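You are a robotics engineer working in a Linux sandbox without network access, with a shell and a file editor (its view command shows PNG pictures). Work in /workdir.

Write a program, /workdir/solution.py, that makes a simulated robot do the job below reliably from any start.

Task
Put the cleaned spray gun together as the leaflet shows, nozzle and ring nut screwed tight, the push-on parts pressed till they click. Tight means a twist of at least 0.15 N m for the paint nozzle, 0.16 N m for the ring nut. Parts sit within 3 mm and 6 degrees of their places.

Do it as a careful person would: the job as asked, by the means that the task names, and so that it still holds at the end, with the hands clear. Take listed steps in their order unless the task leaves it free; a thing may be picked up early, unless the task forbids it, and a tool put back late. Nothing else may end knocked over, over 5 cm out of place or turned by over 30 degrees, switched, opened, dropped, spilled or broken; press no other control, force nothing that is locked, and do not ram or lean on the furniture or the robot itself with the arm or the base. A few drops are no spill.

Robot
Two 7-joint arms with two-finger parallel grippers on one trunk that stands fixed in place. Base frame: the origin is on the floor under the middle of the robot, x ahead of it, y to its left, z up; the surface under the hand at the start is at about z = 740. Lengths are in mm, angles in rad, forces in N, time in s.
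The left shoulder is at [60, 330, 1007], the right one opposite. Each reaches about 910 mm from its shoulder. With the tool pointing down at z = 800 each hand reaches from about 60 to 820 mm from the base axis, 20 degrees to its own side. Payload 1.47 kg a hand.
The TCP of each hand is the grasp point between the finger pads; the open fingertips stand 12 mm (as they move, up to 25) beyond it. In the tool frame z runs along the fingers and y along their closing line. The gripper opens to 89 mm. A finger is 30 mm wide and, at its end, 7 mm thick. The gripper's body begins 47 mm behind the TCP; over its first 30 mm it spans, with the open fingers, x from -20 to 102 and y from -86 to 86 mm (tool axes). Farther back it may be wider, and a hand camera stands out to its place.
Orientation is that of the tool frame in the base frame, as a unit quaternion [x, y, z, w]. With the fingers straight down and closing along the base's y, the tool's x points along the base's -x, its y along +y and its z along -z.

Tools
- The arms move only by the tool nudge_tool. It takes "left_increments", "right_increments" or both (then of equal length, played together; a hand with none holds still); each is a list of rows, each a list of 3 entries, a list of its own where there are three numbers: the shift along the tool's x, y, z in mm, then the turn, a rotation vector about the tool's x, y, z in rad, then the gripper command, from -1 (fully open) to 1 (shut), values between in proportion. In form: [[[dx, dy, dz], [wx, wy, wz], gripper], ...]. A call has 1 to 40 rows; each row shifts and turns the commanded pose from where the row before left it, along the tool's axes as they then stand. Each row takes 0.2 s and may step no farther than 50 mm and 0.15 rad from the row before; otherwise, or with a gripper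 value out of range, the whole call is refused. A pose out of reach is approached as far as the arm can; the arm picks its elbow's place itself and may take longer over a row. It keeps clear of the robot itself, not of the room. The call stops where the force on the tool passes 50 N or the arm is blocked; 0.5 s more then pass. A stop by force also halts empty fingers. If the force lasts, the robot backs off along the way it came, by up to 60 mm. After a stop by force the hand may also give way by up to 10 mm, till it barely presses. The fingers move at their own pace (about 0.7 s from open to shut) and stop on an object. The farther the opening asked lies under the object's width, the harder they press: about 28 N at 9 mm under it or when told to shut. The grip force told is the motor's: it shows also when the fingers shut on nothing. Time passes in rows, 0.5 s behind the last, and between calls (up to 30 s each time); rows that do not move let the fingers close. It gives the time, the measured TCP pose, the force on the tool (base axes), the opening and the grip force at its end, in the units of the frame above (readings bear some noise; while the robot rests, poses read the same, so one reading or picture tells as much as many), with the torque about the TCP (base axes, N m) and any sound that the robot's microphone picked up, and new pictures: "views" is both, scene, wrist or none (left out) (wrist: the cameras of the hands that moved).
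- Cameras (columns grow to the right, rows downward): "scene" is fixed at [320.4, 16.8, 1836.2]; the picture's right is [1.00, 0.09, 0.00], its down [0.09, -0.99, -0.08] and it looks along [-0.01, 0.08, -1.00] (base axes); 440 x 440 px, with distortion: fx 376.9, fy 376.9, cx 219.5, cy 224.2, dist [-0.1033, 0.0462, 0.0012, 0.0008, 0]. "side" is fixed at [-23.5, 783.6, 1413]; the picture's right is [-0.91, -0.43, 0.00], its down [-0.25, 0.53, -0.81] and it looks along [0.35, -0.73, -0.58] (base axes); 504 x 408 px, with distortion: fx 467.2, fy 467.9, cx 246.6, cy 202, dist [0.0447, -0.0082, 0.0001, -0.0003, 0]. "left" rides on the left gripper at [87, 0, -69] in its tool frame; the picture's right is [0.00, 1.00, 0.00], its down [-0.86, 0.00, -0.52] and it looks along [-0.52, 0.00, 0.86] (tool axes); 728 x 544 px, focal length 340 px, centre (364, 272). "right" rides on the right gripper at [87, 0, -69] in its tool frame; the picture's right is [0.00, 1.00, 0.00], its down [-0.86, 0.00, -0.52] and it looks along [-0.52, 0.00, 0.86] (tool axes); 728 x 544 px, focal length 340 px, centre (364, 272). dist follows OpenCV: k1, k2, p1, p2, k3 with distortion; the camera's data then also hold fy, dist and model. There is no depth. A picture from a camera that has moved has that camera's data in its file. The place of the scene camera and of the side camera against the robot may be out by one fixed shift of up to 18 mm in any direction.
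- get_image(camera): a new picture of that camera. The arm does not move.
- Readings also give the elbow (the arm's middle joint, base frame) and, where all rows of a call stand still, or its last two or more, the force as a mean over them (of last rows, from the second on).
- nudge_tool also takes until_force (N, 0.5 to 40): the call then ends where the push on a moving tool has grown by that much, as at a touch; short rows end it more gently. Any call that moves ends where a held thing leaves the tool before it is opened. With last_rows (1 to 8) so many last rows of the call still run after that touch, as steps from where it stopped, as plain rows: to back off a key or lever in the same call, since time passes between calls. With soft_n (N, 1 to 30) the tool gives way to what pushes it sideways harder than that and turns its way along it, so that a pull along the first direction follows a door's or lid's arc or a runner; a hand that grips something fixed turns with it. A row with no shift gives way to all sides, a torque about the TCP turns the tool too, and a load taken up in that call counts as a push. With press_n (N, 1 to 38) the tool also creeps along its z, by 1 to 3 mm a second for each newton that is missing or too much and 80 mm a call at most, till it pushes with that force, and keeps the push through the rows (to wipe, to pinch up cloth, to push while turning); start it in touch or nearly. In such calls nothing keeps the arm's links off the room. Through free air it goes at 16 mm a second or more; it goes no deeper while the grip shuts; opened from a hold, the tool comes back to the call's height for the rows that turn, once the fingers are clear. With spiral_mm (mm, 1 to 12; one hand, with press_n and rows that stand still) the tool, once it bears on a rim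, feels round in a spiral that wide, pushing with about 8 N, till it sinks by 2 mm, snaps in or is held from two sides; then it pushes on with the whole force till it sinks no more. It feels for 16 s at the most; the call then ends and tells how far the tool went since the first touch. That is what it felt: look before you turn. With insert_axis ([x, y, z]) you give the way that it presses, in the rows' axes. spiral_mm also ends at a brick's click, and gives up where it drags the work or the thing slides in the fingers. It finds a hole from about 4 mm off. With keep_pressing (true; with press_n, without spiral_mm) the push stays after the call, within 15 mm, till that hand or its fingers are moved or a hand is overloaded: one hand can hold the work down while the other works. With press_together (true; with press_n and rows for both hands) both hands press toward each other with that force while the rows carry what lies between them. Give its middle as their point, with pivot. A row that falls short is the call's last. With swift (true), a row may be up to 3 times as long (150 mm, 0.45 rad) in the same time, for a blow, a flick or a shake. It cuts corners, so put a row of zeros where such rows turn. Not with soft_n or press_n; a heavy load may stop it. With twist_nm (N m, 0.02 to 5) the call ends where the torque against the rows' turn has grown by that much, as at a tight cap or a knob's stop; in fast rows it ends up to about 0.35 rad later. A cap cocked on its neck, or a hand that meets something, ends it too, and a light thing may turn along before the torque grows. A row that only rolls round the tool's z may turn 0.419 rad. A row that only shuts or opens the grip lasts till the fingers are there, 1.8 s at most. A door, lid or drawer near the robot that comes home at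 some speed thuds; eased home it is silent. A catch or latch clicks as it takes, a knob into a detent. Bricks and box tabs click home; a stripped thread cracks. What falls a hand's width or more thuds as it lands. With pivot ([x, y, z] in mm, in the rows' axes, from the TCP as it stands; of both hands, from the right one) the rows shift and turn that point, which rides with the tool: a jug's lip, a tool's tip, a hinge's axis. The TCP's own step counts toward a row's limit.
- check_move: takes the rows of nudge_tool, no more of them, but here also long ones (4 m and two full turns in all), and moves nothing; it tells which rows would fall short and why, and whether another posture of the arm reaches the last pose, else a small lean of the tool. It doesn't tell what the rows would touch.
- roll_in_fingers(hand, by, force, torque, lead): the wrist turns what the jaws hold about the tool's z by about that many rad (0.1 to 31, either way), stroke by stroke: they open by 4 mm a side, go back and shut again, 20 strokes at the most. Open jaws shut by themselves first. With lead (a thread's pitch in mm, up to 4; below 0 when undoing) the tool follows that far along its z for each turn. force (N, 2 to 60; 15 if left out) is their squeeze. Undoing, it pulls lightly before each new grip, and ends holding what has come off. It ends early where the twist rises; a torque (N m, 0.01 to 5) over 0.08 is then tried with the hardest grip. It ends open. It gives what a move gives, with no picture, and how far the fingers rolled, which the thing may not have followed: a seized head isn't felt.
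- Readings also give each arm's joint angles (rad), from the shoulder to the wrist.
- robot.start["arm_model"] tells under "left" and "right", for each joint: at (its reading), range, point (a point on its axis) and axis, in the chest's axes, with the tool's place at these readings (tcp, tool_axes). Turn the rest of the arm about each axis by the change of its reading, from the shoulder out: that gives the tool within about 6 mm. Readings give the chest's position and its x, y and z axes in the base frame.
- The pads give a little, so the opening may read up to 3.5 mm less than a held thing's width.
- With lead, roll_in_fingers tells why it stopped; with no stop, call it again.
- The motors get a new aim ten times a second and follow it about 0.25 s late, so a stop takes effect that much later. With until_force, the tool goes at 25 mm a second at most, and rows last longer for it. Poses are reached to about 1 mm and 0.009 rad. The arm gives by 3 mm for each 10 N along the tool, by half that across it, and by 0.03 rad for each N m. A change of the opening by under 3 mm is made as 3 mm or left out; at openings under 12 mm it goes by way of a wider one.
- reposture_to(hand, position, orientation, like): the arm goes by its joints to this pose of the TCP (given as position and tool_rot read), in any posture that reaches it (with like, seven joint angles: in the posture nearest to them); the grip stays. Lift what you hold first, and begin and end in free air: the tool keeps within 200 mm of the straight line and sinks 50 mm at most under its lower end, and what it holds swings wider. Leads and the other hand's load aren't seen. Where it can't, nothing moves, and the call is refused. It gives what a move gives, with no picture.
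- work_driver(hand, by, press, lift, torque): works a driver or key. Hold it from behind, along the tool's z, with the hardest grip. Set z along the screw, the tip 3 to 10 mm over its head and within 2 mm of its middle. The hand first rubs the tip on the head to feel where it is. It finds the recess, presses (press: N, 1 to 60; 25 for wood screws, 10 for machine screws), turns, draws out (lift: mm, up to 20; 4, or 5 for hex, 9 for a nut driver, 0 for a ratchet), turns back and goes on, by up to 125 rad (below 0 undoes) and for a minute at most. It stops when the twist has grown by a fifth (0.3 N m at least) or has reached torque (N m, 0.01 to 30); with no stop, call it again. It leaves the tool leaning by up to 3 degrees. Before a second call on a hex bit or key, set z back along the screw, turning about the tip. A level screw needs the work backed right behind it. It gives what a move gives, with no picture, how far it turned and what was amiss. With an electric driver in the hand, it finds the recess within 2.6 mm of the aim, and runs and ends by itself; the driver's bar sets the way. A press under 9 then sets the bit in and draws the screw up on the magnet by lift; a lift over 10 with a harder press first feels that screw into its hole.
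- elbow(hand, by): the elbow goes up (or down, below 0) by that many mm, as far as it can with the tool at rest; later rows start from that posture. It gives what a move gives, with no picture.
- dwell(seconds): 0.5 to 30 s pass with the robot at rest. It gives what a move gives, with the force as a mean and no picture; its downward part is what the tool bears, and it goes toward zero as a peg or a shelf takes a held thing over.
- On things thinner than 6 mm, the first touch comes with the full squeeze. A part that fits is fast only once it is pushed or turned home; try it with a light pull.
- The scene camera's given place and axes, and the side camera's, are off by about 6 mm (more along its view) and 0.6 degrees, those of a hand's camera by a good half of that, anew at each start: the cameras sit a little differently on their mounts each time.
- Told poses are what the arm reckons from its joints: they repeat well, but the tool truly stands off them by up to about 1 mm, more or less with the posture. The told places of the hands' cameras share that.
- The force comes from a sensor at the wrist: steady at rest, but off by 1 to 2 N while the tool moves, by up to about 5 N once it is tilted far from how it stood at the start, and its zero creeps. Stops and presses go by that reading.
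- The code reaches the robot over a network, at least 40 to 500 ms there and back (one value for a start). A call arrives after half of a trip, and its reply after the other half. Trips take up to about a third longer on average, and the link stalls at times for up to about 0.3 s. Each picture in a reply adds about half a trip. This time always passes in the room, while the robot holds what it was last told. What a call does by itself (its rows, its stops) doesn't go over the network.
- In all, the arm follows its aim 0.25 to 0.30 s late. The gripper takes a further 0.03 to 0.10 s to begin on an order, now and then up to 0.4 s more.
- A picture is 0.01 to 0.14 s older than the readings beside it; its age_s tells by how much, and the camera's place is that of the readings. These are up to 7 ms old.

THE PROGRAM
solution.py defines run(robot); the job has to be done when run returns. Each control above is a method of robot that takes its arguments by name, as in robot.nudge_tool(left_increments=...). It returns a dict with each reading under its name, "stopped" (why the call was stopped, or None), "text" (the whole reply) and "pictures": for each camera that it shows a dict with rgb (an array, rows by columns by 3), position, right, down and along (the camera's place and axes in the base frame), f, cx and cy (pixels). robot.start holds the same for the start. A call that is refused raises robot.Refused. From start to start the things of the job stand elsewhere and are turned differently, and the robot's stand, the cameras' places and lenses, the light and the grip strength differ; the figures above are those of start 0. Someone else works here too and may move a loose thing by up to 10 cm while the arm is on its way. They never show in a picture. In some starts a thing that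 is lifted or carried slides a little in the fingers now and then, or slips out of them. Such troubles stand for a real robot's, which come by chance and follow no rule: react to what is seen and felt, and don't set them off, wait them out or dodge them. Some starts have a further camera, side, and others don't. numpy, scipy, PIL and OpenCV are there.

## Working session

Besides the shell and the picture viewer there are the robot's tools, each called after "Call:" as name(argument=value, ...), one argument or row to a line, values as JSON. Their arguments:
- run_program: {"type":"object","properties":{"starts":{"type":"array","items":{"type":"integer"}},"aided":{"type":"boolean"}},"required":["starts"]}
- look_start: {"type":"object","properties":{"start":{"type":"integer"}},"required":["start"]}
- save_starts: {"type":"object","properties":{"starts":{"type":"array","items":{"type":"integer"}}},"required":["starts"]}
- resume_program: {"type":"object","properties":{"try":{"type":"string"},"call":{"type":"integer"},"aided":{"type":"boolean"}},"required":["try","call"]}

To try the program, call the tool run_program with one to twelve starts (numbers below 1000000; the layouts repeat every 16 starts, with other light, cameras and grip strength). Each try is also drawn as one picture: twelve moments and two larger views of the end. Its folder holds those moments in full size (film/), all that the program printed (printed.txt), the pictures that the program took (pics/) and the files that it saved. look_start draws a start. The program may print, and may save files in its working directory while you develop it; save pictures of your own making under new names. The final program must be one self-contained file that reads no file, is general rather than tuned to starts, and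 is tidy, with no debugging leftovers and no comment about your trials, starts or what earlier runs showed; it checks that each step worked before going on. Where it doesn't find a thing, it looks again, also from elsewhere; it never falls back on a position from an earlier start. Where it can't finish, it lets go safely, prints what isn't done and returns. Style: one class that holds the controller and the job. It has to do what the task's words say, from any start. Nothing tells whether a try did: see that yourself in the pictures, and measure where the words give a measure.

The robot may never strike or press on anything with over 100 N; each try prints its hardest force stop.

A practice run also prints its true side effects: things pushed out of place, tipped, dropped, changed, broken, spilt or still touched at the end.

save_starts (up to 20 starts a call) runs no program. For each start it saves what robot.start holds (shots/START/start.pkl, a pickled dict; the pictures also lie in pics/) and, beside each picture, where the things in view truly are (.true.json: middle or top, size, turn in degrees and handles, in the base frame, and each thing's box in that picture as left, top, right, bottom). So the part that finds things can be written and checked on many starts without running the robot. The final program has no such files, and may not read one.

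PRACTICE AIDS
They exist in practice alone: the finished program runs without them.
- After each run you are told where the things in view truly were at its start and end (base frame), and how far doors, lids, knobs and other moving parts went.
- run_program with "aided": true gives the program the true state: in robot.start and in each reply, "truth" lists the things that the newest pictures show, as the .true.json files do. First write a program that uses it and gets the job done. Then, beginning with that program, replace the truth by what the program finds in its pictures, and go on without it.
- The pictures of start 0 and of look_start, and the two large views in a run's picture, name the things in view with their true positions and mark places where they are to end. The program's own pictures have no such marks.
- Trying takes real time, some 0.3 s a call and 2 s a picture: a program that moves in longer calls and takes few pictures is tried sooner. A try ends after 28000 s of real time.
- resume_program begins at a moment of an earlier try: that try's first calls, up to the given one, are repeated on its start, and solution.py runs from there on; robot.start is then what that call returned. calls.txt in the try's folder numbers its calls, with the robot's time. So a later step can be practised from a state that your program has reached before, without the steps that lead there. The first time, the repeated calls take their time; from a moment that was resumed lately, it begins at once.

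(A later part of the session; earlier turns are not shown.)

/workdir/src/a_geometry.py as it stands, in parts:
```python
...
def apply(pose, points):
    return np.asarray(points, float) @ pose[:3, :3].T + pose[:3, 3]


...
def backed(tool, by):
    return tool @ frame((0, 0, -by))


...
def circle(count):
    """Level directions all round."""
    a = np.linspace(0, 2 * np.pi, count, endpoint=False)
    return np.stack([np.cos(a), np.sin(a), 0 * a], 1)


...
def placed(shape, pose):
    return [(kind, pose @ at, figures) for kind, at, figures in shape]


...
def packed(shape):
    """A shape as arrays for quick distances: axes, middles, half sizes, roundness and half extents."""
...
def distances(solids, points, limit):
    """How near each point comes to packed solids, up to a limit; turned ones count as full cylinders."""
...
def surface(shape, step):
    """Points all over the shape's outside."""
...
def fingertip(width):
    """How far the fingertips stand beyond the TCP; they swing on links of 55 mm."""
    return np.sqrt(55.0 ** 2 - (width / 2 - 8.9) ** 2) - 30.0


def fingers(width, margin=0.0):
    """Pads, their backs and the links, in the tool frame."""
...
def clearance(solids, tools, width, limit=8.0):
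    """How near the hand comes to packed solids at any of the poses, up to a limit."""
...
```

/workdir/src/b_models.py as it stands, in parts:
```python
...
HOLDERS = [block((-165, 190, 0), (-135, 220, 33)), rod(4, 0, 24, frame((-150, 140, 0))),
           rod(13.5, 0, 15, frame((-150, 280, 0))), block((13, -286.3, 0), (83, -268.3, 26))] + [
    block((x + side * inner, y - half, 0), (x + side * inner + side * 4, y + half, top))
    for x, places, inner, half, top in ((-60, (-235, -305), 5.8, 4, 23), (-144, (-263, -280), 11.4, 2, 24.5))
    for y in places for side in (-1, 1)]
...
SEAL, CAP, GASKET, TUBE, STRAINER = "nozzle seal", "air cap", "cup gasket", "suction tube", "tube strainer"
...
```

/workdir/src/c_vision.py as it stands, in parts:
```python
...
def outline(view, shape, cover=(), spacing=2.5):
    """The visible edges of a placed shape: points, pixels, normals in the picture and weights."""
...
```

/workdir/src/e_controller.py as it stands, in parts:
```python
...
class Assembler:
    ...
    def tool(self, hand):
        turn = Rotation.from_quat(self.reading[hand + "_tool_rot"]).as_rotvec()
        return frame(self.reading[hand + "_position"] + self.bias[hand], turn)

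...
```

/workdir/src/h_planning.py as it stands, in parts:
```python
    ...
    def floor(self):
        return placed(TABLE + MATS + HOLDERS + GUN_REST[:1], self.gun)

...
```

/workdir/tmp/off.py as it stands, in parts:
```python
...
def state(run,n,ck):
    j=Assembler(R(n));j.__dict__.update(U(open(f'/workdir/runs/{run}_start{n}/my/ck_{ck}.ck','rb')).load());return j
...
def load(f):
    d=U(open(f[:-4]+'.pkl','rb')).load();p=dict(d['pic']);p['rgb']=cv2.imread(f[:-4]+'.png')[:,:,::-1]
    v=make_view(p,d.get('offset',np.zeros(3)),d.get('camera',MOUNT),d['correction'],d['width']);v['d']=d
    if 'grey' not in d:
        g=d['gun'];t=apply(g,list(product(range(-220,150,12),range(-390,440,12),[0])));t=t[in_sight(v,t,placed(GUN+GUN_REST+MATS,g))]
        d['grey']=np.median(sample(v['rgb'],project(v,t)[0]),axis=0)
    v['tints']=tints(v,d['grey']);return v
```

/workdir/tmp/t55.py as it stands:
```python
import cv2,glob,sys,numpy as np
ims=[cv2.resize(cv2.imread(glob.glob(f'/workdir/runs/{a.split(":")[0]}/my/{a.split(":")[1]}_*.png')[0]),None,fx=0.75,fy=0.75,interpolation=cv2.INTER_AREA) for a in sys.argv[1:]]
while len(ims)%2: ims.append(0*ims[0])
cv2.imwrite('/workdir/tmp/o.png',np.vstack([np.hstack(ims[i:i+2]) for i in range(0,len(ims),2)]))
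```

```bash
cd /workdir; F='candidate.* 0\.[0123]|watch'; ./g 065 70 'tube' 150 | grep -Ev "$F" | head -32; echo ......; ./g 065 73 'strainer' 150 | grep -Ev "$F" | head -40
```

```text
===== suction tube t=2763 real=1586
  plan suction tube right direct True lean 0 az 90 held [42.    0.   21.37] [-1. -0. -0.] 0.2s
  CMP located suction tube err [ 1.6   0.94 -0.27] tilt est 90.0 true 90.0
  CMP gripped w=9.9 s0=0.67 suction tube err [ 1.59  0.7  -0.27] tilt est 90.1 true 90.0
  DROPPED at [   0.29 -141.5   120.99]
TRUTH suction tube [ 151.27 -216.63    4.8 ] foot/top [ 0. 10.] tilt 90 yaw -165.0
SETBACK suction tube (drop)
  TRUE seat miss [151.13 -94.83 -95.2 ] tilt 90 yaw -165.0
  seat suction tube score -0.41 height -0.5 tilt 1.3 [-1.26  0.63] yaw 0.0
  TRUE seat miss [151.13 -94.83 -95.2 ] tilt 90 yaw -165.0
  seat suction tube score -0.33 height -1.1 tilt 1.0 [0.15 0.76] yaw -0.0
  SEARCH ['suction tube']
   candidate suction tube 0.91 [ 152.57 -215.42    5.17] [-0.26  0.97 -0.01]
   candidate suction tube 0.56 [ 187.13 -400.75   48.66] [-0.34 -0.02  0.94]
  plan: none 0.6s
SETBACK suction tube there is no way to take it
  SEARCH ['suction tube']
   candidate suction tube 0.95 [ 152.15 -216.24    5.19] [-0.26  0.96  0.  ]
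  plan: none 0.9s
SETBACK suction tube there is no way to take it
  SEARCH ['suction tube']
   candidate suction tube 0.94 [ 152.04 -216.1     5.38] [-0.26  0.96  0.  ]
   candidate suction tube 0.94 [ 152.04 -216.1     5.37] [-0.26  0.96  0.  ]
SETBACK suction tube there is no way to take it
  SEARCH ['suction tube']
   candidate suction tube 0.94 [ 152.14 -215.83    5.22] [-0.26  0.96  0.  ]
   candidate suction tube 0.94 [ 152.14 -215.84    5.2 ] [-0.26  0.96  0.  ]
  plan: none 0.5s
SETBACK suction tube there is no way to take it
  SEARCH ['suction tube']
   candidate suction tube 0.95 [ 151.94 -215.9     5.14] [-0.26  0.96  0.  ]
   candidate suction tube 0.95 [ 151.94 -215.9     5.17] [-0.26  0.96  0.  ]
......
===== tube strainer t=1606 real=915
  plan tube strainer right direct True lean 30 az 90 held [-1.17  0.   29.23] [-0.87 -0.   -0.5 ] 0.5s
  CMP located tube strainer err [-1.91  0.65 -0.96] tilt est 90.0 true 90.0
  CMP gripped w=20.8 s0=0.42 tube strainer err [-1.7   0.58 -1.  ] tilt est 90.0 true 90.0
  DROPPED at [ -86.24 -260.8   135.77]
TRUTH tube strainer [-155.37 -297.55   17.95] foot/top [ 2. 31.] tilt 90 yaw -76.0
SETBACK tube strainer (drop)
  SEARCH ['tube strainer']
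   candidate tube strainer 0.72 [-156.51 -296.69   16.75] [-0.96 -0.27  0.  ]
  plan tube strainer right direct True lean 0 az 16 held [29.5   0.   21.48] [-1. -0. -0.] 0.5s
SETBACK tube strainer the fingers met something
  SEARCH ['tube strainer']
  plan tube strainer right direct True lean 2 az 15 held [29.5   0.   21.48] [-1. -0. -0.] 0.5s
SETBACK tube strainer the fingers met something
  SEARCH ['tube strainer']
   pressing [-0.4 -0.2  2.6] -2.402146594922101 [ -0. -45.   0.]
  SEARCH ['tube strainer']
  plan tube strainer right direct True lean 1 az 13 held [12.5   0.   21.48] [-1. -0. -0.] 0.5s
   >> nudge_tool stopped in row 7 (right hand): the force on the tool passed its limit at 50 N (the readings are from after the stop); the commanded p
move right False [ 319.66 -247.39  777.35] [0.56 1.11 3.5 ] [1.  0.  0.2] {'until_force': 3} stopped in row 7 (right hand): the force on the tool pass
SETBACK tube strainer the fingers met something
  SEARCH ['tube strainer']
   candidate tube strainer 0.72 [-154.75 -307.96   16.72] [-0.97 -0.24 -0.02]
   candidate tube strainer 0.72 [-154.76 -307.96   16.65] [-0.97 -0.24 -0.01]
   candidate tube strainer 0.73 [-154.69 -307.88   16.8 ] [-0.97 -0.24 -0.03]
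   candidate tube strainer 0.73 [-154.7  -307.92   16.79] [-0.97 -0.24 -0.03]
   candidate tube strainer 0.70 [-154.8  -307.95   16.88] [-0.97 -0.24 -0.04]
   candidate tube strainer 0.70 [-154.79 -307.97   16.87] [-0.97 -0.24 -0.04]
SETBACK tube strainer it isn't to be found
  SEARCH ['tube strainer']
   candidate tube strainer 0.72 [-154.89 -307.93   16.85] [-0.97 -0.23 -0.04]
   candidate tube strainer 0.72 [-154.69 -307.96   16.86] [-0.97 -0.23 -0.03]
   candidate tube strainer 0.73 [-154.7  -307.96   16.84] [-0.97 -0.23 -0.04]
   candidate tube strainer 0.69 [-154.67 -307.9    16.87] [-0.97 -0.23 -0.04]
   candidate tube strainer 0.69 [-154.84 -307.86   16.7 ] [-0.97 -0.22 -0.02]
SETBACK tube strainer it isn't to be found
  SEARCH ['tube strainer']
   candidate tube strainer 0.73 [-154.91 -308.09   16.81] [-0.97 -0.24 -0.03]
   candidate tube strainer 0.73 [-154.91 -308.1    16.65] [-0.97 -0.24 -0.03]
   candidate tube strainer 0.73 [-154.72 -307.91   16.81] [-0.97 -0.25 -0.03]
```

```bash
cd /workdir; F='candidate.* 0\.[0123]|watch|perch.* 0\.[0123]'; ./g 065 71 'gasket' 150 | grep -Ev "$F" | head -60; echo ......; ./g 065 72 'gasket' 150 | grep -Ev "$F" | head -30;  echo ......; ./g 065 72 'spring' 150 | grep -Ev "$F" | head -30; echo ......; ./g 065 70 'gasket' 150 | grep -Ev "$F" | head -30
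```

```text
===== cup gasket t=1835 real=1135
  plan cup gasket right direct True lean 0 az -0 held [-0.   -2.5  49.58] [0. 1. 0.] 0.2s
  CMP located cup gasket err [0.75 0.39 1.82] tilt est 88.7 true 90.0
  CMP gripped w=4.8 s0=0.35 cup gasket err [1.85 0.42 1.82] tilt est 89.0 true 89.0
  SLID [-0.28  0.01  0.34] 1.8 deg
  DROPPED at [  18.67 -171.62  156.47]
TRUTH cup gasket [  82.02 -169.9     0.18] foot/top [0. 5.] tilt 0 yaw 152.0
SETBACK cup gasket (drop)
  SEARCH ['cup gasket']
   candidate cup gasket 1.14 [  83.27 -168.77    1.87] [0. 0. 1.]
  plan cup gasket right direct False lean 38 az 75 held [-12.96  24.7   28.66] [ 0.62  0.   -0.79] 1.5s
  CMP located cup gasket err [1.11 1.14 1.69] tilt est 0.0 true 0.0
  CMP gripped w=7.5 s0=0.61 cup gasket err [ 1.57  1.54 -0.53] tilt est 0.6 true 0.0
  SLID [ 0.31 -0.45 -1.15] 5.0 deg
  SEARCH ['cup gasket']
  plan cup gasket left direct True lean 5 az -91 held [-0.   -2.5  49.58] [0. 1. 0.] 1.7s
  CMP located cup gasket err [3.63 1.41 1.82] tilt est 85.0 true 90.0
SETBACK cup gasket it isn't in the fingers
  SEARCH ['cup gasket']
  plan cup gasket left direct True lean 1 az -91 held [-0.   -2.5  49.58] [0. 1. 0.] 0.5s
  CMP located cup gasket err [1.17 0.22 2.8 ] tilt est 89.0 true 90.0
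SETBACK cup gasket it isn't in the fingers
  SEARCH ['cup gasket']
   >> nudge_tool stopped in row 36 (left hand): the force on the tool passed its limit at 50 N (the readings are from after the stop); the commanded p
move left False [355.35  33.8  765.65] [ 0.19  0.49 37.04] [-0.4  0.5  0.8] {'until_force': 2} stopped in row 36 (left hand): the force on the tool pa
   pressing [-0.5  0.8  0.1] -22.076061971769946 [-41.57 -17.22   0.  ]
  SEARCH ['cup gasket']
   candidate cup gasket 1.05 [-98.   -80.61   1.9 ] [-0. -0.  1.]
  plan cup gasket left direct False lean 38 az -15 held [-12.96  24.7   28.66] [ 0.62  0.   -0.79] 1.4s
  CMP located cup gasket err [2.18 1.48 1.69] tilt est 0.0 true 0.0
  CMP gripped w=7.5 s0=0.53 cup gasket err [ 7.91 -0.03  0.37] tilt est 0.2 true 1.0
  SEARCH ['cup gasket']
   candidate cup gasket 0.69 [-125.72  -81.51   19.43] [-0.71 -0.7  -0.  ]
   candidate cup gasket 0.97 [-123.58  -81.6    28.95] [-0.7  -0.71 -0.  ]
  plan cup gasket left direct True lean 0 az -45 held [-0.   -2.5  49.58] [0. 1. 0.] 0.5s
  CMP located cup gasket err [1.01 0.18 2.79] tilt est 89.1 true 90.0
   >> nudge_tool stopped in row 1 (left hand): the held thing left the tool; the commanded pose is now the measured one
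SETBACK cup gasket it isn't in the fingers
  SEARCH ['cup gasket']
   candidate cup gasket 1.09 [-145.68 -104.32    1.93] [-0.  0.  1.]
  plan cup gasket left direct False lean 38 az -60 held [-12.96  24.7   28.66] [ 0.62  0.   -0.79] 0.9s
  CMP located cup gasket err [1.1  1.53 1.64] tilt est 0.0 true 180.0
  CMP gripped w=7.5 s0=0.17 cup gasket err [ 4.18 -5.37  1.71] tilt est 0.1 true 180.0
  SEARCH ['cup gasket']
   candidate cup gasket 0.68 [-122.68  -77.02   18.53] [-0.72 -0.69  0.  ]
   candidate cup gasket 0.96 [-120.54  -77.26   28.95] [-0.71 -0.71 -0.  ]
  plan cup gasket left direct True lean 0 az -45 held [-0.   -2.5  49.58] [0. 1. 0.] 0.5s
  CMP located cup gasket err [0.93 0.69 2.79] tilt est 89.2 true 90.0
SETBACK cup gasket it isn't in the fingers
  SEARCH ['cup gasket']
   candidate cup gasket 0.98 [-120.19  -77.19   28.94] [-0.71 -0.71  0.  ]
   candidate cup gasket 0.97 [-120.47  -77.48   28.95] [-0.71 -0.71  0.  ]
  plan cup gasket left direct True lean 0 az -45 held [-0.   -2.5  49.58] [0. 1. 0.] 0.5s
  CMP located cup gasket err [0.92 0.75 2.79] tilt est 89.2 true 90.0
SETBACK cup gasket it isn't in the fingers
  SEARCH ['cup gasket']
   candidate cup gasket 0.99 [-120.25  -77.24   28.94] [-0.71 -0.71  0.  ]
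   candidate cup gasket 0.99 [-120.51  -77.54   28.94] [-0.71 -0.71  0.  ]
FAILED cup gasket: it isn't in the fingers
TRUTH cup gasket [-120.98  -77.9    26.18] foot/top [-8. 64.] tilt 90 yaw 135.0
......
===== cup gasket t=1902 real=1256
  plan cup gasket right direct True lean 0 az 0 held [-0.   -2.5  49.58] [0. 1. 0.] 0.2s
  CMP located cup gasket err [-1.3  -0.35  0.76] tilt est 89.2 true 90.0
  DROPPED at [   0.59 -102.61  150.25]
TRUTH cup gasket [  10.9  -145.89   23.24] foot/top [-4. 53.] tilt 53 yaw -74.0
SETBACK cup gasket (drop)
  TRUE seat miss [ 10.78 -71.6  -76.76] tilt 53 yaw -74.0
  seat cup gasket score -0.18 height -1.2 tilt 2.2 [0.   0.08] yaw -0.0
  seat cup gasket score -0.24 height -0.8 tilt 3.0 [-0.01  0.46] yaw 0.0
  SEARCH ['cup gasket']
   candidate cup gasket 0.57 [   9.55 -144.02   16.91] [-0. -0.  1.]
  plan: none 0.1s
SETBACK cup gasket there is no way to take it
  SEARCH ['cup gasket']
   candidate cup gasket 0.53 [   9.61 -141.14   16.9 ] [-0.  0.  1.]
   candidate cup gasket 0.50 [   9.76 -142.99   16.91] [-0.  0.  1.]
   candidate cup gasket 0.55 [   9.54 -141.03   16.9 ] [0. 0. 1.]
  plan: none 0.1s
SETBACK cup gasket there is no way to take it
  SEARCH ['cup gasket']
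   candidate cup gasket 0.55 [  10.   -140.42   16.9 ] [-0. -0.  1.]
   candidate cup gasket 0.48 [   9.9  -143.68   16.91] [-0.  0.  1.]
   candidate cup gasket 0.57 [   9.64 -141.25   16.9 ] [ 0. -0.  1.]
   candidate cup gasket 0.58 [   9.   -143.76   16.9 ] [ 0. -0.  1.]
   candidate cup gasket 0.58 [   8.99 -143.78   16.9 ] [ 0. -0.  1.]
SETBACK cup gasket it isn't to be found
  SEARCH ['cup gasket']
   candidate cup gasket 0.55 [  10.09 -140.74   16.9 ] [-0. -0.  1.]
   candidate cup gasket 0.50 [  10.32 -142.9    16.91] [-0.  0.  1.]
   candidate cup gasket 0.60 [   9.56 -141.67   16.89] [-0. -0.  1.]
......
===== valve spring t=1001 real=694
  plan: none 0.4s
SETBACK valve spring there is no way to take it
  SEARCH ['valve spring']
   candidate valve spring 0.46 [-54.54  -2.51  17.8 ] [-0. -0.  1.]
  plan valve spring right direct False lean 60 az -0 held [-17.59   0.    25.44] [ 0.87 -0.   -0.5 ] 4.3s
  SEARCH ['valve spring']
   candidate valve spring 0.44 [-54.48  -1.66  17.8 ] [-0. -0.  1.]
   candidate valve spring 0.45 [-54.7  -3.   17.8] [-0. -0.  1.]
SETBACK valve spring something has been moved
unreachable right [([475.0, -40.0, 970.0], np.float64(30.0)), ([475.0, -40.0, 907.0], np.float64(30.0)), ([501.0, -25.0, 959.0], np.float64(30.0))]
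unreachable right [([475.0, -40.0, 970.0], np.float64(30.0)), ([475.0, -40.0, 907.0], np.float64(30.0)), ([501.0, -25.0, 959.0], np.float64(30.0))]
unreachable right [([475.0, -40.0, 970.0], np.float64(30.0)), ([475.0, -40.0, 907.0], np.float64(30.0)), ([501.0, -25.0, 959.0], np.float64(30.0))]
unreachable right [([475.0, -40.0, 970.0], np.float64(30.0)), ([475.0, -40.0, 907.0], np.float64(30.0)), ([501.0, -25.0, 959.0], np.float64(30.0))]
unreachable right [([482.0, -36.0, 970.0], np.float64(30.0)), ([482.0, -36.0, 906.0], np.float64(30.0)), ([518.0, -14.0, 948.0], np.float64(30.0))]
unreachable right [([482.0, -36.0, 970.0], np.float64(30.0)), ([482.0, -36.0, 906.0], np.float64(30.0)), ([518.0, -14.0, 948.0], np.float64(30.0))]
unreachable right [([482.0, -36.0, 970.0], np.float64(30.0)), ([482.0, -36.0, 906.0], np.float64(30.0)), ([518.0, -14.0, 948.0], np.float64(30.0))]
unreachable right [([475.0, -40.0, 970.0], np.float64(30.0)), ([475.0, -40.0, 907.0], np.float64(30.0)), ([501.0, -25.0, 959.0], np.float64(30.0))]
unreachable right [([482.0, -36.0, 970.0], np.float64(30.0)), ([482.0, -36.0, 906.0], np.float64(30.0)), ([518.0, -14.0, 948.0], np.float64(30.0))]
unreachable right [([482.0, -36.0, 970.0], np.float64(30.0)), ([482.0, -36.0, 906.0], np.float64(30.0)), ([518.0, -14.0, 948.0], np.float64(30.0))]
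unreachable right [([482.0, -36.0, 970.0], np.float64(30.0)), ([482.0, -36.0, 906.0], np.float64(30.0)), ([518.0, -14.0, 948.0], np.float64(30.0))]
unreachable right [([482.0, -36.0, 970.0], np.float64(30.0)), ([482.0, -36.0, 906.0], np.float64(30.0)), ([518.0, -14.0, 948.0], np.float64(30.0))]
unreachable right [([316.0, -39.0, 970.0], np.float64(45.0)), ([316.0, -39.0, 768.0], np.float64(45.0)), ([316.0, -39.0, 828.0], np.float64(45.0))]
unreachable right [([315.0, -39.0, 970.0], np.float64(45.0)), ([315.0, -39.0, 768.0], np.float64(45.0)), ([315.0, -39.0, 828.0], np.float64(45.0))]
  plan valve spring right direct False lean 16 az -91 held [-20.     0.    21.44] [ 1. -0. -0.] 9.5s
  SEARCH ['valve spring']
SETBACK valve spring something has been moved
unreachable right [([475.0, -40.0, 970.0], np.float64(30.0)), ([475.0, -40.0, 907.0], np.float64(30.0)), ([501.0, -25.0, 959.0], np.float64(30.0))]
unreachable right [([475.0, -40.0, 970.0], np.float64(30.0)), ([475.0, -40.0, 907.0], np.float64(30.0)), ([501.0, -25.0, 959.0], np.float64(30.0))]
unreachable right [([475.0, -40.0, 970.0], np.float64(30.0)), ([475.0, -40.0, 907.0], np.float64(30.0)), ([501.0, -25.0, 959.0], np.float64(30.0))]
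......
===== cup gasket t=2285 real=1337
  plan cup gasket right direct True lean 0 az 0 held [-0.   -2.5  49.58] [0. 1. 0.] 0.1s
  CMP located cup gasket err [ 1.04 -0.42  0.2 ] tilt est 87.9 true 90.0
  CMP gripped w=5.2 s0=0.59 cup gasket err [1.94 0.81 0.19] tilt est 88.1 true 90.0
  SLID [-0.53  0.09  0.03] 1.4 deg
  DROPPED at [   1.7  -102.11  150.29]
TRUTH cup gasket [  6.27 -97.63  72.8 ] foot/top [ 39. 107.] tilt 67 yaw -123.0
SETBACK cup gasket (drop)
  TRUE seat miss [  6.18 -23.33 -27.2 ] tilt 67 yaw -123.0
  seat cup gasket score -0.14 height -1.3 tilt 2.7 [-0.12  0.1 ] yaw -0.0
  TRUE seat miss [  6.18 -23.33 -27.2 ] tilt 67 yaw -123.0
  seat cup gasket score -0.22 height -0.7 tilt 3.8 [-0.22  0.57] yaw -0.0
  SEARCH ['cup gasket']
SETBACK cup gasket it isn't to be found
  TRUE seat miss [  6.18 -23.33 -27.2 ] tilt 67 yaw -123.0
  seat cup gasket score -0.15 height -1.3 tilt 2.6 [-0.09  0.1 ] yaw -0.0
  TRUE seat miss [  6.18 -23.33 -27.2 ] tilt 67 yaw -123.0
  seat cup gasket score -0.16 height 17.3 tilt 29.9 [ 1.27 -6.23] yaw 0.5
  SEARCH ['cup gasket']
SETBACK cup gasket it isn't to be found
  TRUE seat miss [  6.18 -23.33 -27.2 ] tilt 67 yaw -123.0
  seat cup gasket score -0.16 height -1.3 tilt 3.0 [0.01 0.11] yaw -0.0
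  TRUE seat miss [  6.18 -23.33 -27.2 ] tilt 67 yaw -123.0
  seat cup gasket score -0.20 height 20.0 tilt 31.1 [ 0.5 -1.8] yaw 0.3
  SEARCH ['cup gasket']
SETBACK cup gasket it isn't to be found
FAILED cup gasket: it isn't to be found
TRUTH cup gasket [  6.27 -97.63  72.8 ] foot/top [ 39. 107.] tilt 67 yaw -123.0
```

```bash
cd /workdir; for a in "72 gasket" "70 gasket" "70 tube" "73 strainer" "71 gasket"; do set -- $a; echo $a: $(ls runs/065_start$1/my | grep "_$2.png" | sed 's/_'$2'.png//' | head -42 | tr '\n' ' '); done; grep -A40 'plan cup gasket left direct True lean 5' runs/065_start71/log.txt | cut -c1-150 | head -24
```

```text
72 gasket: 446_overlook 447_approach 448_approach 449_close_on 450_pick 451_travel 452_regroup 453_check_seat 454_views_round 455_views_round 456_overlook 457_overlook 458_overlook 459_overlook 460_overlook 461_overlook 462_overlook 463_overlook 464_overlook 465_overlook 466_overlook 467_overlook 468_overlook 469_overlook 470_overlook 471_overlook 472_overlook 473_overlook 474_overlook 475_overlook 476_overlook 477_overlook 478_overlook 479_overlook 480_overlook 481_overlook 482_overlook 483_overlook 484_regroup 485_overlook 486_overlook 487_overlook
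70 gasket: 489_overlook 490_approach 491_approach 492_close_on 493_pick 494_travel 495_regroup 496_check_seat 497_views_round 498_views_round 499_overlook 500_overlook 501_overlook 502_overlook 503_overlook 504_overlook 505_overlook 506_overlook 507_overlook 508_overlook 509_overlook 510_overlook 511_overlook 512_overlook 513_overlook 514_overlook 515_overlook 516_overlook 517_overlook 518_overlook 519_overlook 520_overlook 521_overlook 522_overlook 523_overlook 524_overlook 525_overlook 526_overlook 527_overlook 528_overlook 529_overlook 530_views_round
70 tube: 607_overlook 608_approach 609_approach 610_close_on 611_pick 612_travel 613_regroup 614_check_seat 615_views_round 616_views_round 617_overlook 618_overlook 619_overlook 620_regroup 621_overlook 622_overlook 623_overlook 624_regroup 625_overlook 626_overlook 627_overlook 628_regroup 629_overlook 630_overlook 631_overlook 632_regroup 633_overlook 634_overlook 635_overlook 636_regroup 637_overlook 638_overlook 639_overlook 640_regroup 641_overlook 642_overlook 643_overlook 644_regroup 645_overlook 646_overlook 647_overlook 648_overlook
73 strainer: 302_overlook 303_approach 304_approach 305_close_on 306_pick 307_travel 308_regroup 309_overlook 310_overlook 311_overlook 312_overlook 313_approach 314_approach 315_regroup 316_overlook 317_overlook 318_overlook 319_overlook 320_approach 321_approach 322_regroup 323_overlook 324_overlook 325_overlook 326_overlook 327_approach 328_approach 329_overlook 330_overlook 331_overlook 332_overlook 333_approach 334_approach 335_regroup 336_overlook 337_overlook 338_overlook 339_overlook 340_overlook 341_overlook 342_overlook 343_overlook
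71 gasket: 357_overlook 358_approach 359_approach 360_close_on 361_pick 362_travel 363_regroup 364_overlook 365_overlook 366_overlook 367_overlook 368_approach 369_approach 370_touch_down 371_close_on 372_pick 373_lay_down 374_overlook 375_overlook 376_overlook 377_overlook 378_approach 379_approach 380_close_on 381_regroup 382_overlook 383_overlook 384_overlook 385_overlook 386_approach 387_approach 388_close_on 389_regroup 390_overlook 391_overlook 392_overlook 393_overlook 394_approach 395_approach 396_overlook 397_overlook 398_overlook
  plan cup gasket left direct True lean 5 az -91 held [-0.   -2.5  49.58] [0. 1. 0.] 1.7s
move left True [288.8   31.86 971.95] [-0.99 -0.01 -0.52] [0.  0.  0.1]   
look left my/377_overlook_gasket bias [2.61 0.83 0.2 ]
   watch suction tube 0.71
   watch tube strainer 0.46
   watch cup gasket 0.39
grip left 14.2 13.5 0.1 [-0.2 -0.1  0. ]
move left True [366.55  31.6  879.95] [0.36 0.43 0.25] [-0.2  0.3  0.5]   
look left my/378_approach_gasket bias [ 1.43 -0.42 -0.29]
   watch cup gasket 0.38
move left True [363.07  31.85 845.13] [-0.84 -0.17 -0.62] [-0.3  0.3  0. ]   
look left my/379_approach_gasket bias [ 1.65 -0.34  0.05]
   watch cup gasket 0.30
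move left True [360.79  32.3  820.23] [1.26 0.67 0.62] [-0.3  0.4  0.1] {'until_force': 3}  
  CMP located cup gasket err [3.63 1.41 1.82] tilt est 85.0 true 90.0
grip left 1.2 0.0 22.3 [-0.3  0.4  0. ]
grip left 0 0.0 23.3 [-0.4  0.3 -0.1]
look left my/380_close_on_gasket bias [ 1.4  -0.12 -0.18]
SETBACK cup gasket it isn't in the fingers
look left my/381_regroup_gasket bias [ 1.4  -0.12 -0.18]
move left True [364.45  32.96 850.7 ] [-0.34  0.12  0.02] [-0.5  0.3  0.2]   
  SEARCH ['cup gasket']
move left True [235.25 112.02 990.55] [-0.45  0.45 -1.13] [0.1 0.5 0. ]   
grip left 88.8 88.8 0.1 [0.  0.5 0.2]
```

```bash
cd /workdir/tmp; python3 t55.py 065_start72:457 065_start70:498 065_start70:619 065_start73:315 065_start71:380 065_start71:388
```

```text
(no output)
```

View /workdir/tmp/o.png

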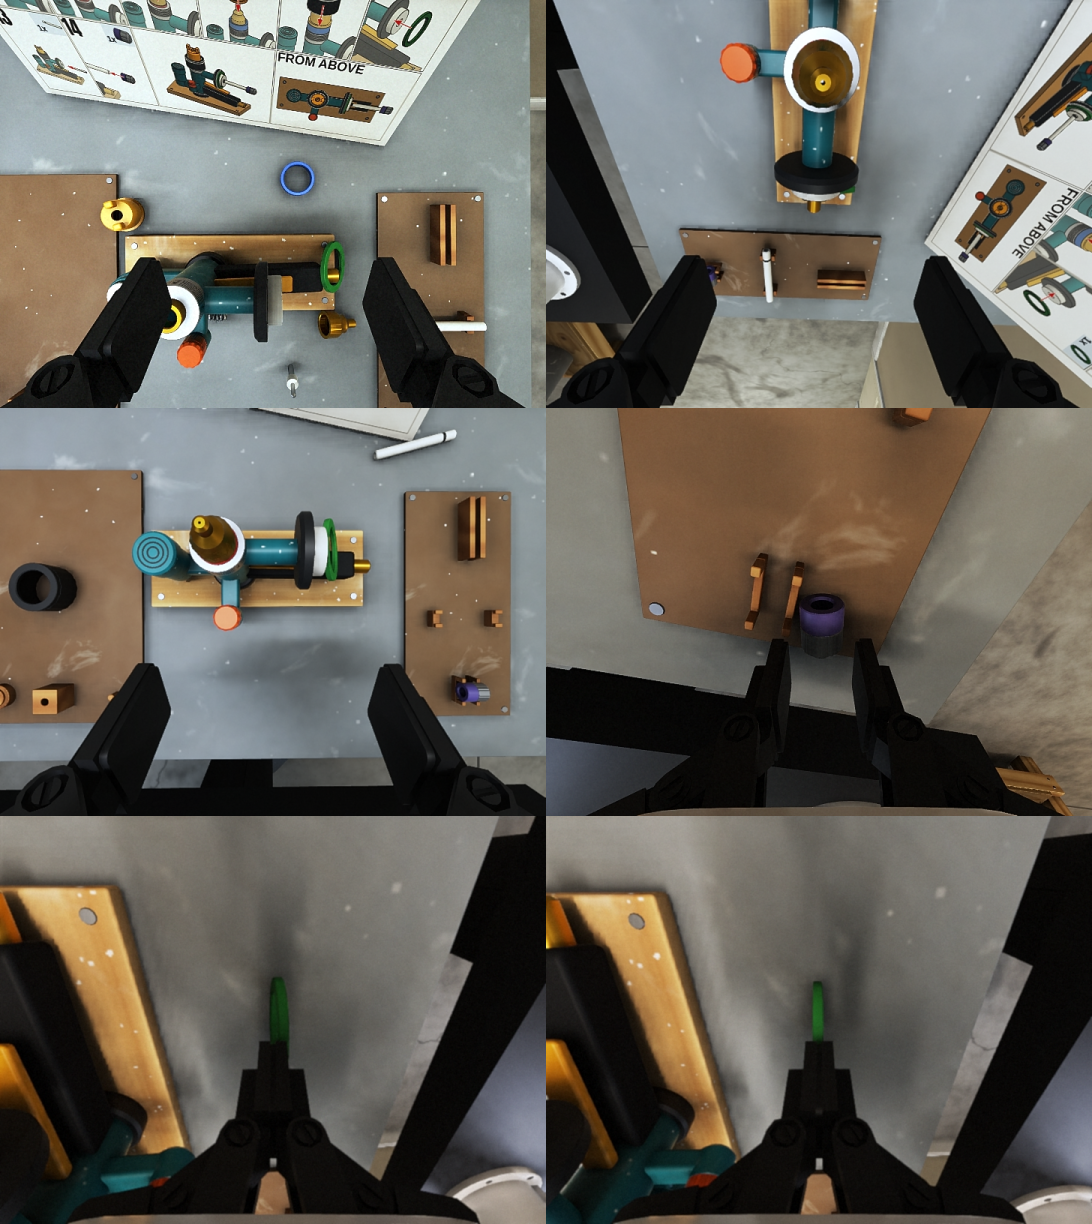

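```bash
cd /workdir/tmp; cat > t71.py <<'E'
exec(open('/workdir/tmp/off.py').read())
def at(run,n,ck,f):
    j=state(run,n,ck);v=load(glob.glob(f'/workdir/runs/{run}_start{n}/my/{f}_*.png')[0]);j.loose=dict(v['d']['loose']);j.fitted=dict(v['d']['fitted']);return j,v
j,v=at('065',73,'strainer','315'); tool=v['tool']; print('stop at',tool[:3,3]-j.gun[:3,3], 'tip z',apply(tool,(0,0,fingertip(31)))[2]-j.gun[2,3])
fl=packed(j.floor())
for b in (0,2,5,10,15): print(b, clearance(fl,[backed(tool,-b)],31), distances(fl,apply(backed(tool,-b),surface(fingers(31)[:4],1)),8).min())
j2,v2=at('065',73,'strainer','314'); print(v2['tool'][:3,3]-j.gun[:3,3])
exec(open('/workdir/tmp/common.py').read().split('def overlay')[0].split('\n')[-1]) if 0 else 0
im=cv2.resize(np.uint8(v['rgb'][:,:,::-1].clip(0,170)*1.5),None,fx=3,fy=3)
for shape in (placed(HOLDERS,j.gun),):
    for p in outline(v,shape,spacing=1)[1]: cv2.circle(im,tuple(np.int32(p*3+1)),1,(0,255,0),-1)
cv2.imwrite('o.png',im[500:1300,700:1500])
for run,n,ck,f,name in (('065',70,'tube','620',TUBE),('065',74,'knob','036','fan knob')):
    print(name,[x.split('/')[-1] for x in sorted(glob.glob(f'/workdir/runs/{run}_start{n}/my/*_{ck}.png'))][:22])
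E
python3 t71.py; grep -n 'fingers met' -B3 ../runs/065_start73/log.txt | cut -c1-200 | head
```

```text
stop at [-171.26 -300.53   48.12] tip z 23.515802599107246
0 1.3603535169115881 1.3603535169115881
2 1.3443953235519959 1.3443953235519959
5 1.3204580335125509 1.3204580335125509
10 1.2805625501135136 1.280562550113514
15 1.2406670667145345 1.2406670667145345
[-171.87 -300.6    63.18]
suction tube ['607_overlook_tube.png', '608_approach_tube.png', '609_approach_tube.png', '610_close_on_tube.png', '611_pick_tube.png', '612_travel_tube.png', '613_regroup_tube.png', '614_check_seat_tube.png', '615_views_round_tube.png', '616_views_round_tube.png', '617_overlook_tube.png', '618_overlook_tube.png', '619_overlook_tube.png', '620_regroup_tube.png', '621_overlook_tube.png', '622_overlook_tube.png', '623_overlook_tube.png', '624_regroup_tube.png', '625_overlook_tube.png', '626_overlook_tube.png', '627_overlook_tube.png', '628_regroup_tube.png']
fan knob ['030_overlook_knob.png', '031_approach_knob.png', '032_approach_knob.png', '033_close_on_knob.png', '034_pick_knob.png', '035_travel_knob.png', '036_regroup_knob.png', '037_overlook_knob.png', '038_overlook_knob.png', '039_overlook_knob.png', '040_regroup_knob.png', '041_overlook_knob.png', '042_overlook_knob.png', '043_overlook_knob.png', '044_regroup_knob.png', '045_overlook_knob.png', '046_overlook_knob.png', '047_overlook_knob.png', '048_regroup_knob.png', '049_overlook_knob.png', '050_overlook_knob.png', '051_overlook_knob.png']
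1505-   watch tube strainer 0.54
1506-   >> nudge_tool stopped in row 6 (right hand): the force on the tool changed by as much as was asked; the commanded pose now lies on the row's line, as far along as the tool got
1507-move right False [ 301.84 -240.03  776.95] [ 0.16  0.28 10.18] [-0.2  0.   0.6] {'until_force': 3} stopped in row 6 (right hand): the force on the tool changed by as much as was asked; the comman
1508:SETBACK tube strainer the fingers met something
--
1532-   watch tube strainer 0.52
1533-   >> nudge_tool stopped in row 6 (right hand): the force on the tool changed by as much as was asked; the commanded pose now lies on the row's line, as far along as the tool got
1534-move right False [ 301.59 -239.93  776.91] [0.07 0.56 9.74] [ 0.1 -0.1  0.8] {'until_force': 3} stopped in row 6 (right hand): the force on the tool changed by as much as was asked; the commanded
1535:SETBACK tube strainer the fingers met something
--
```

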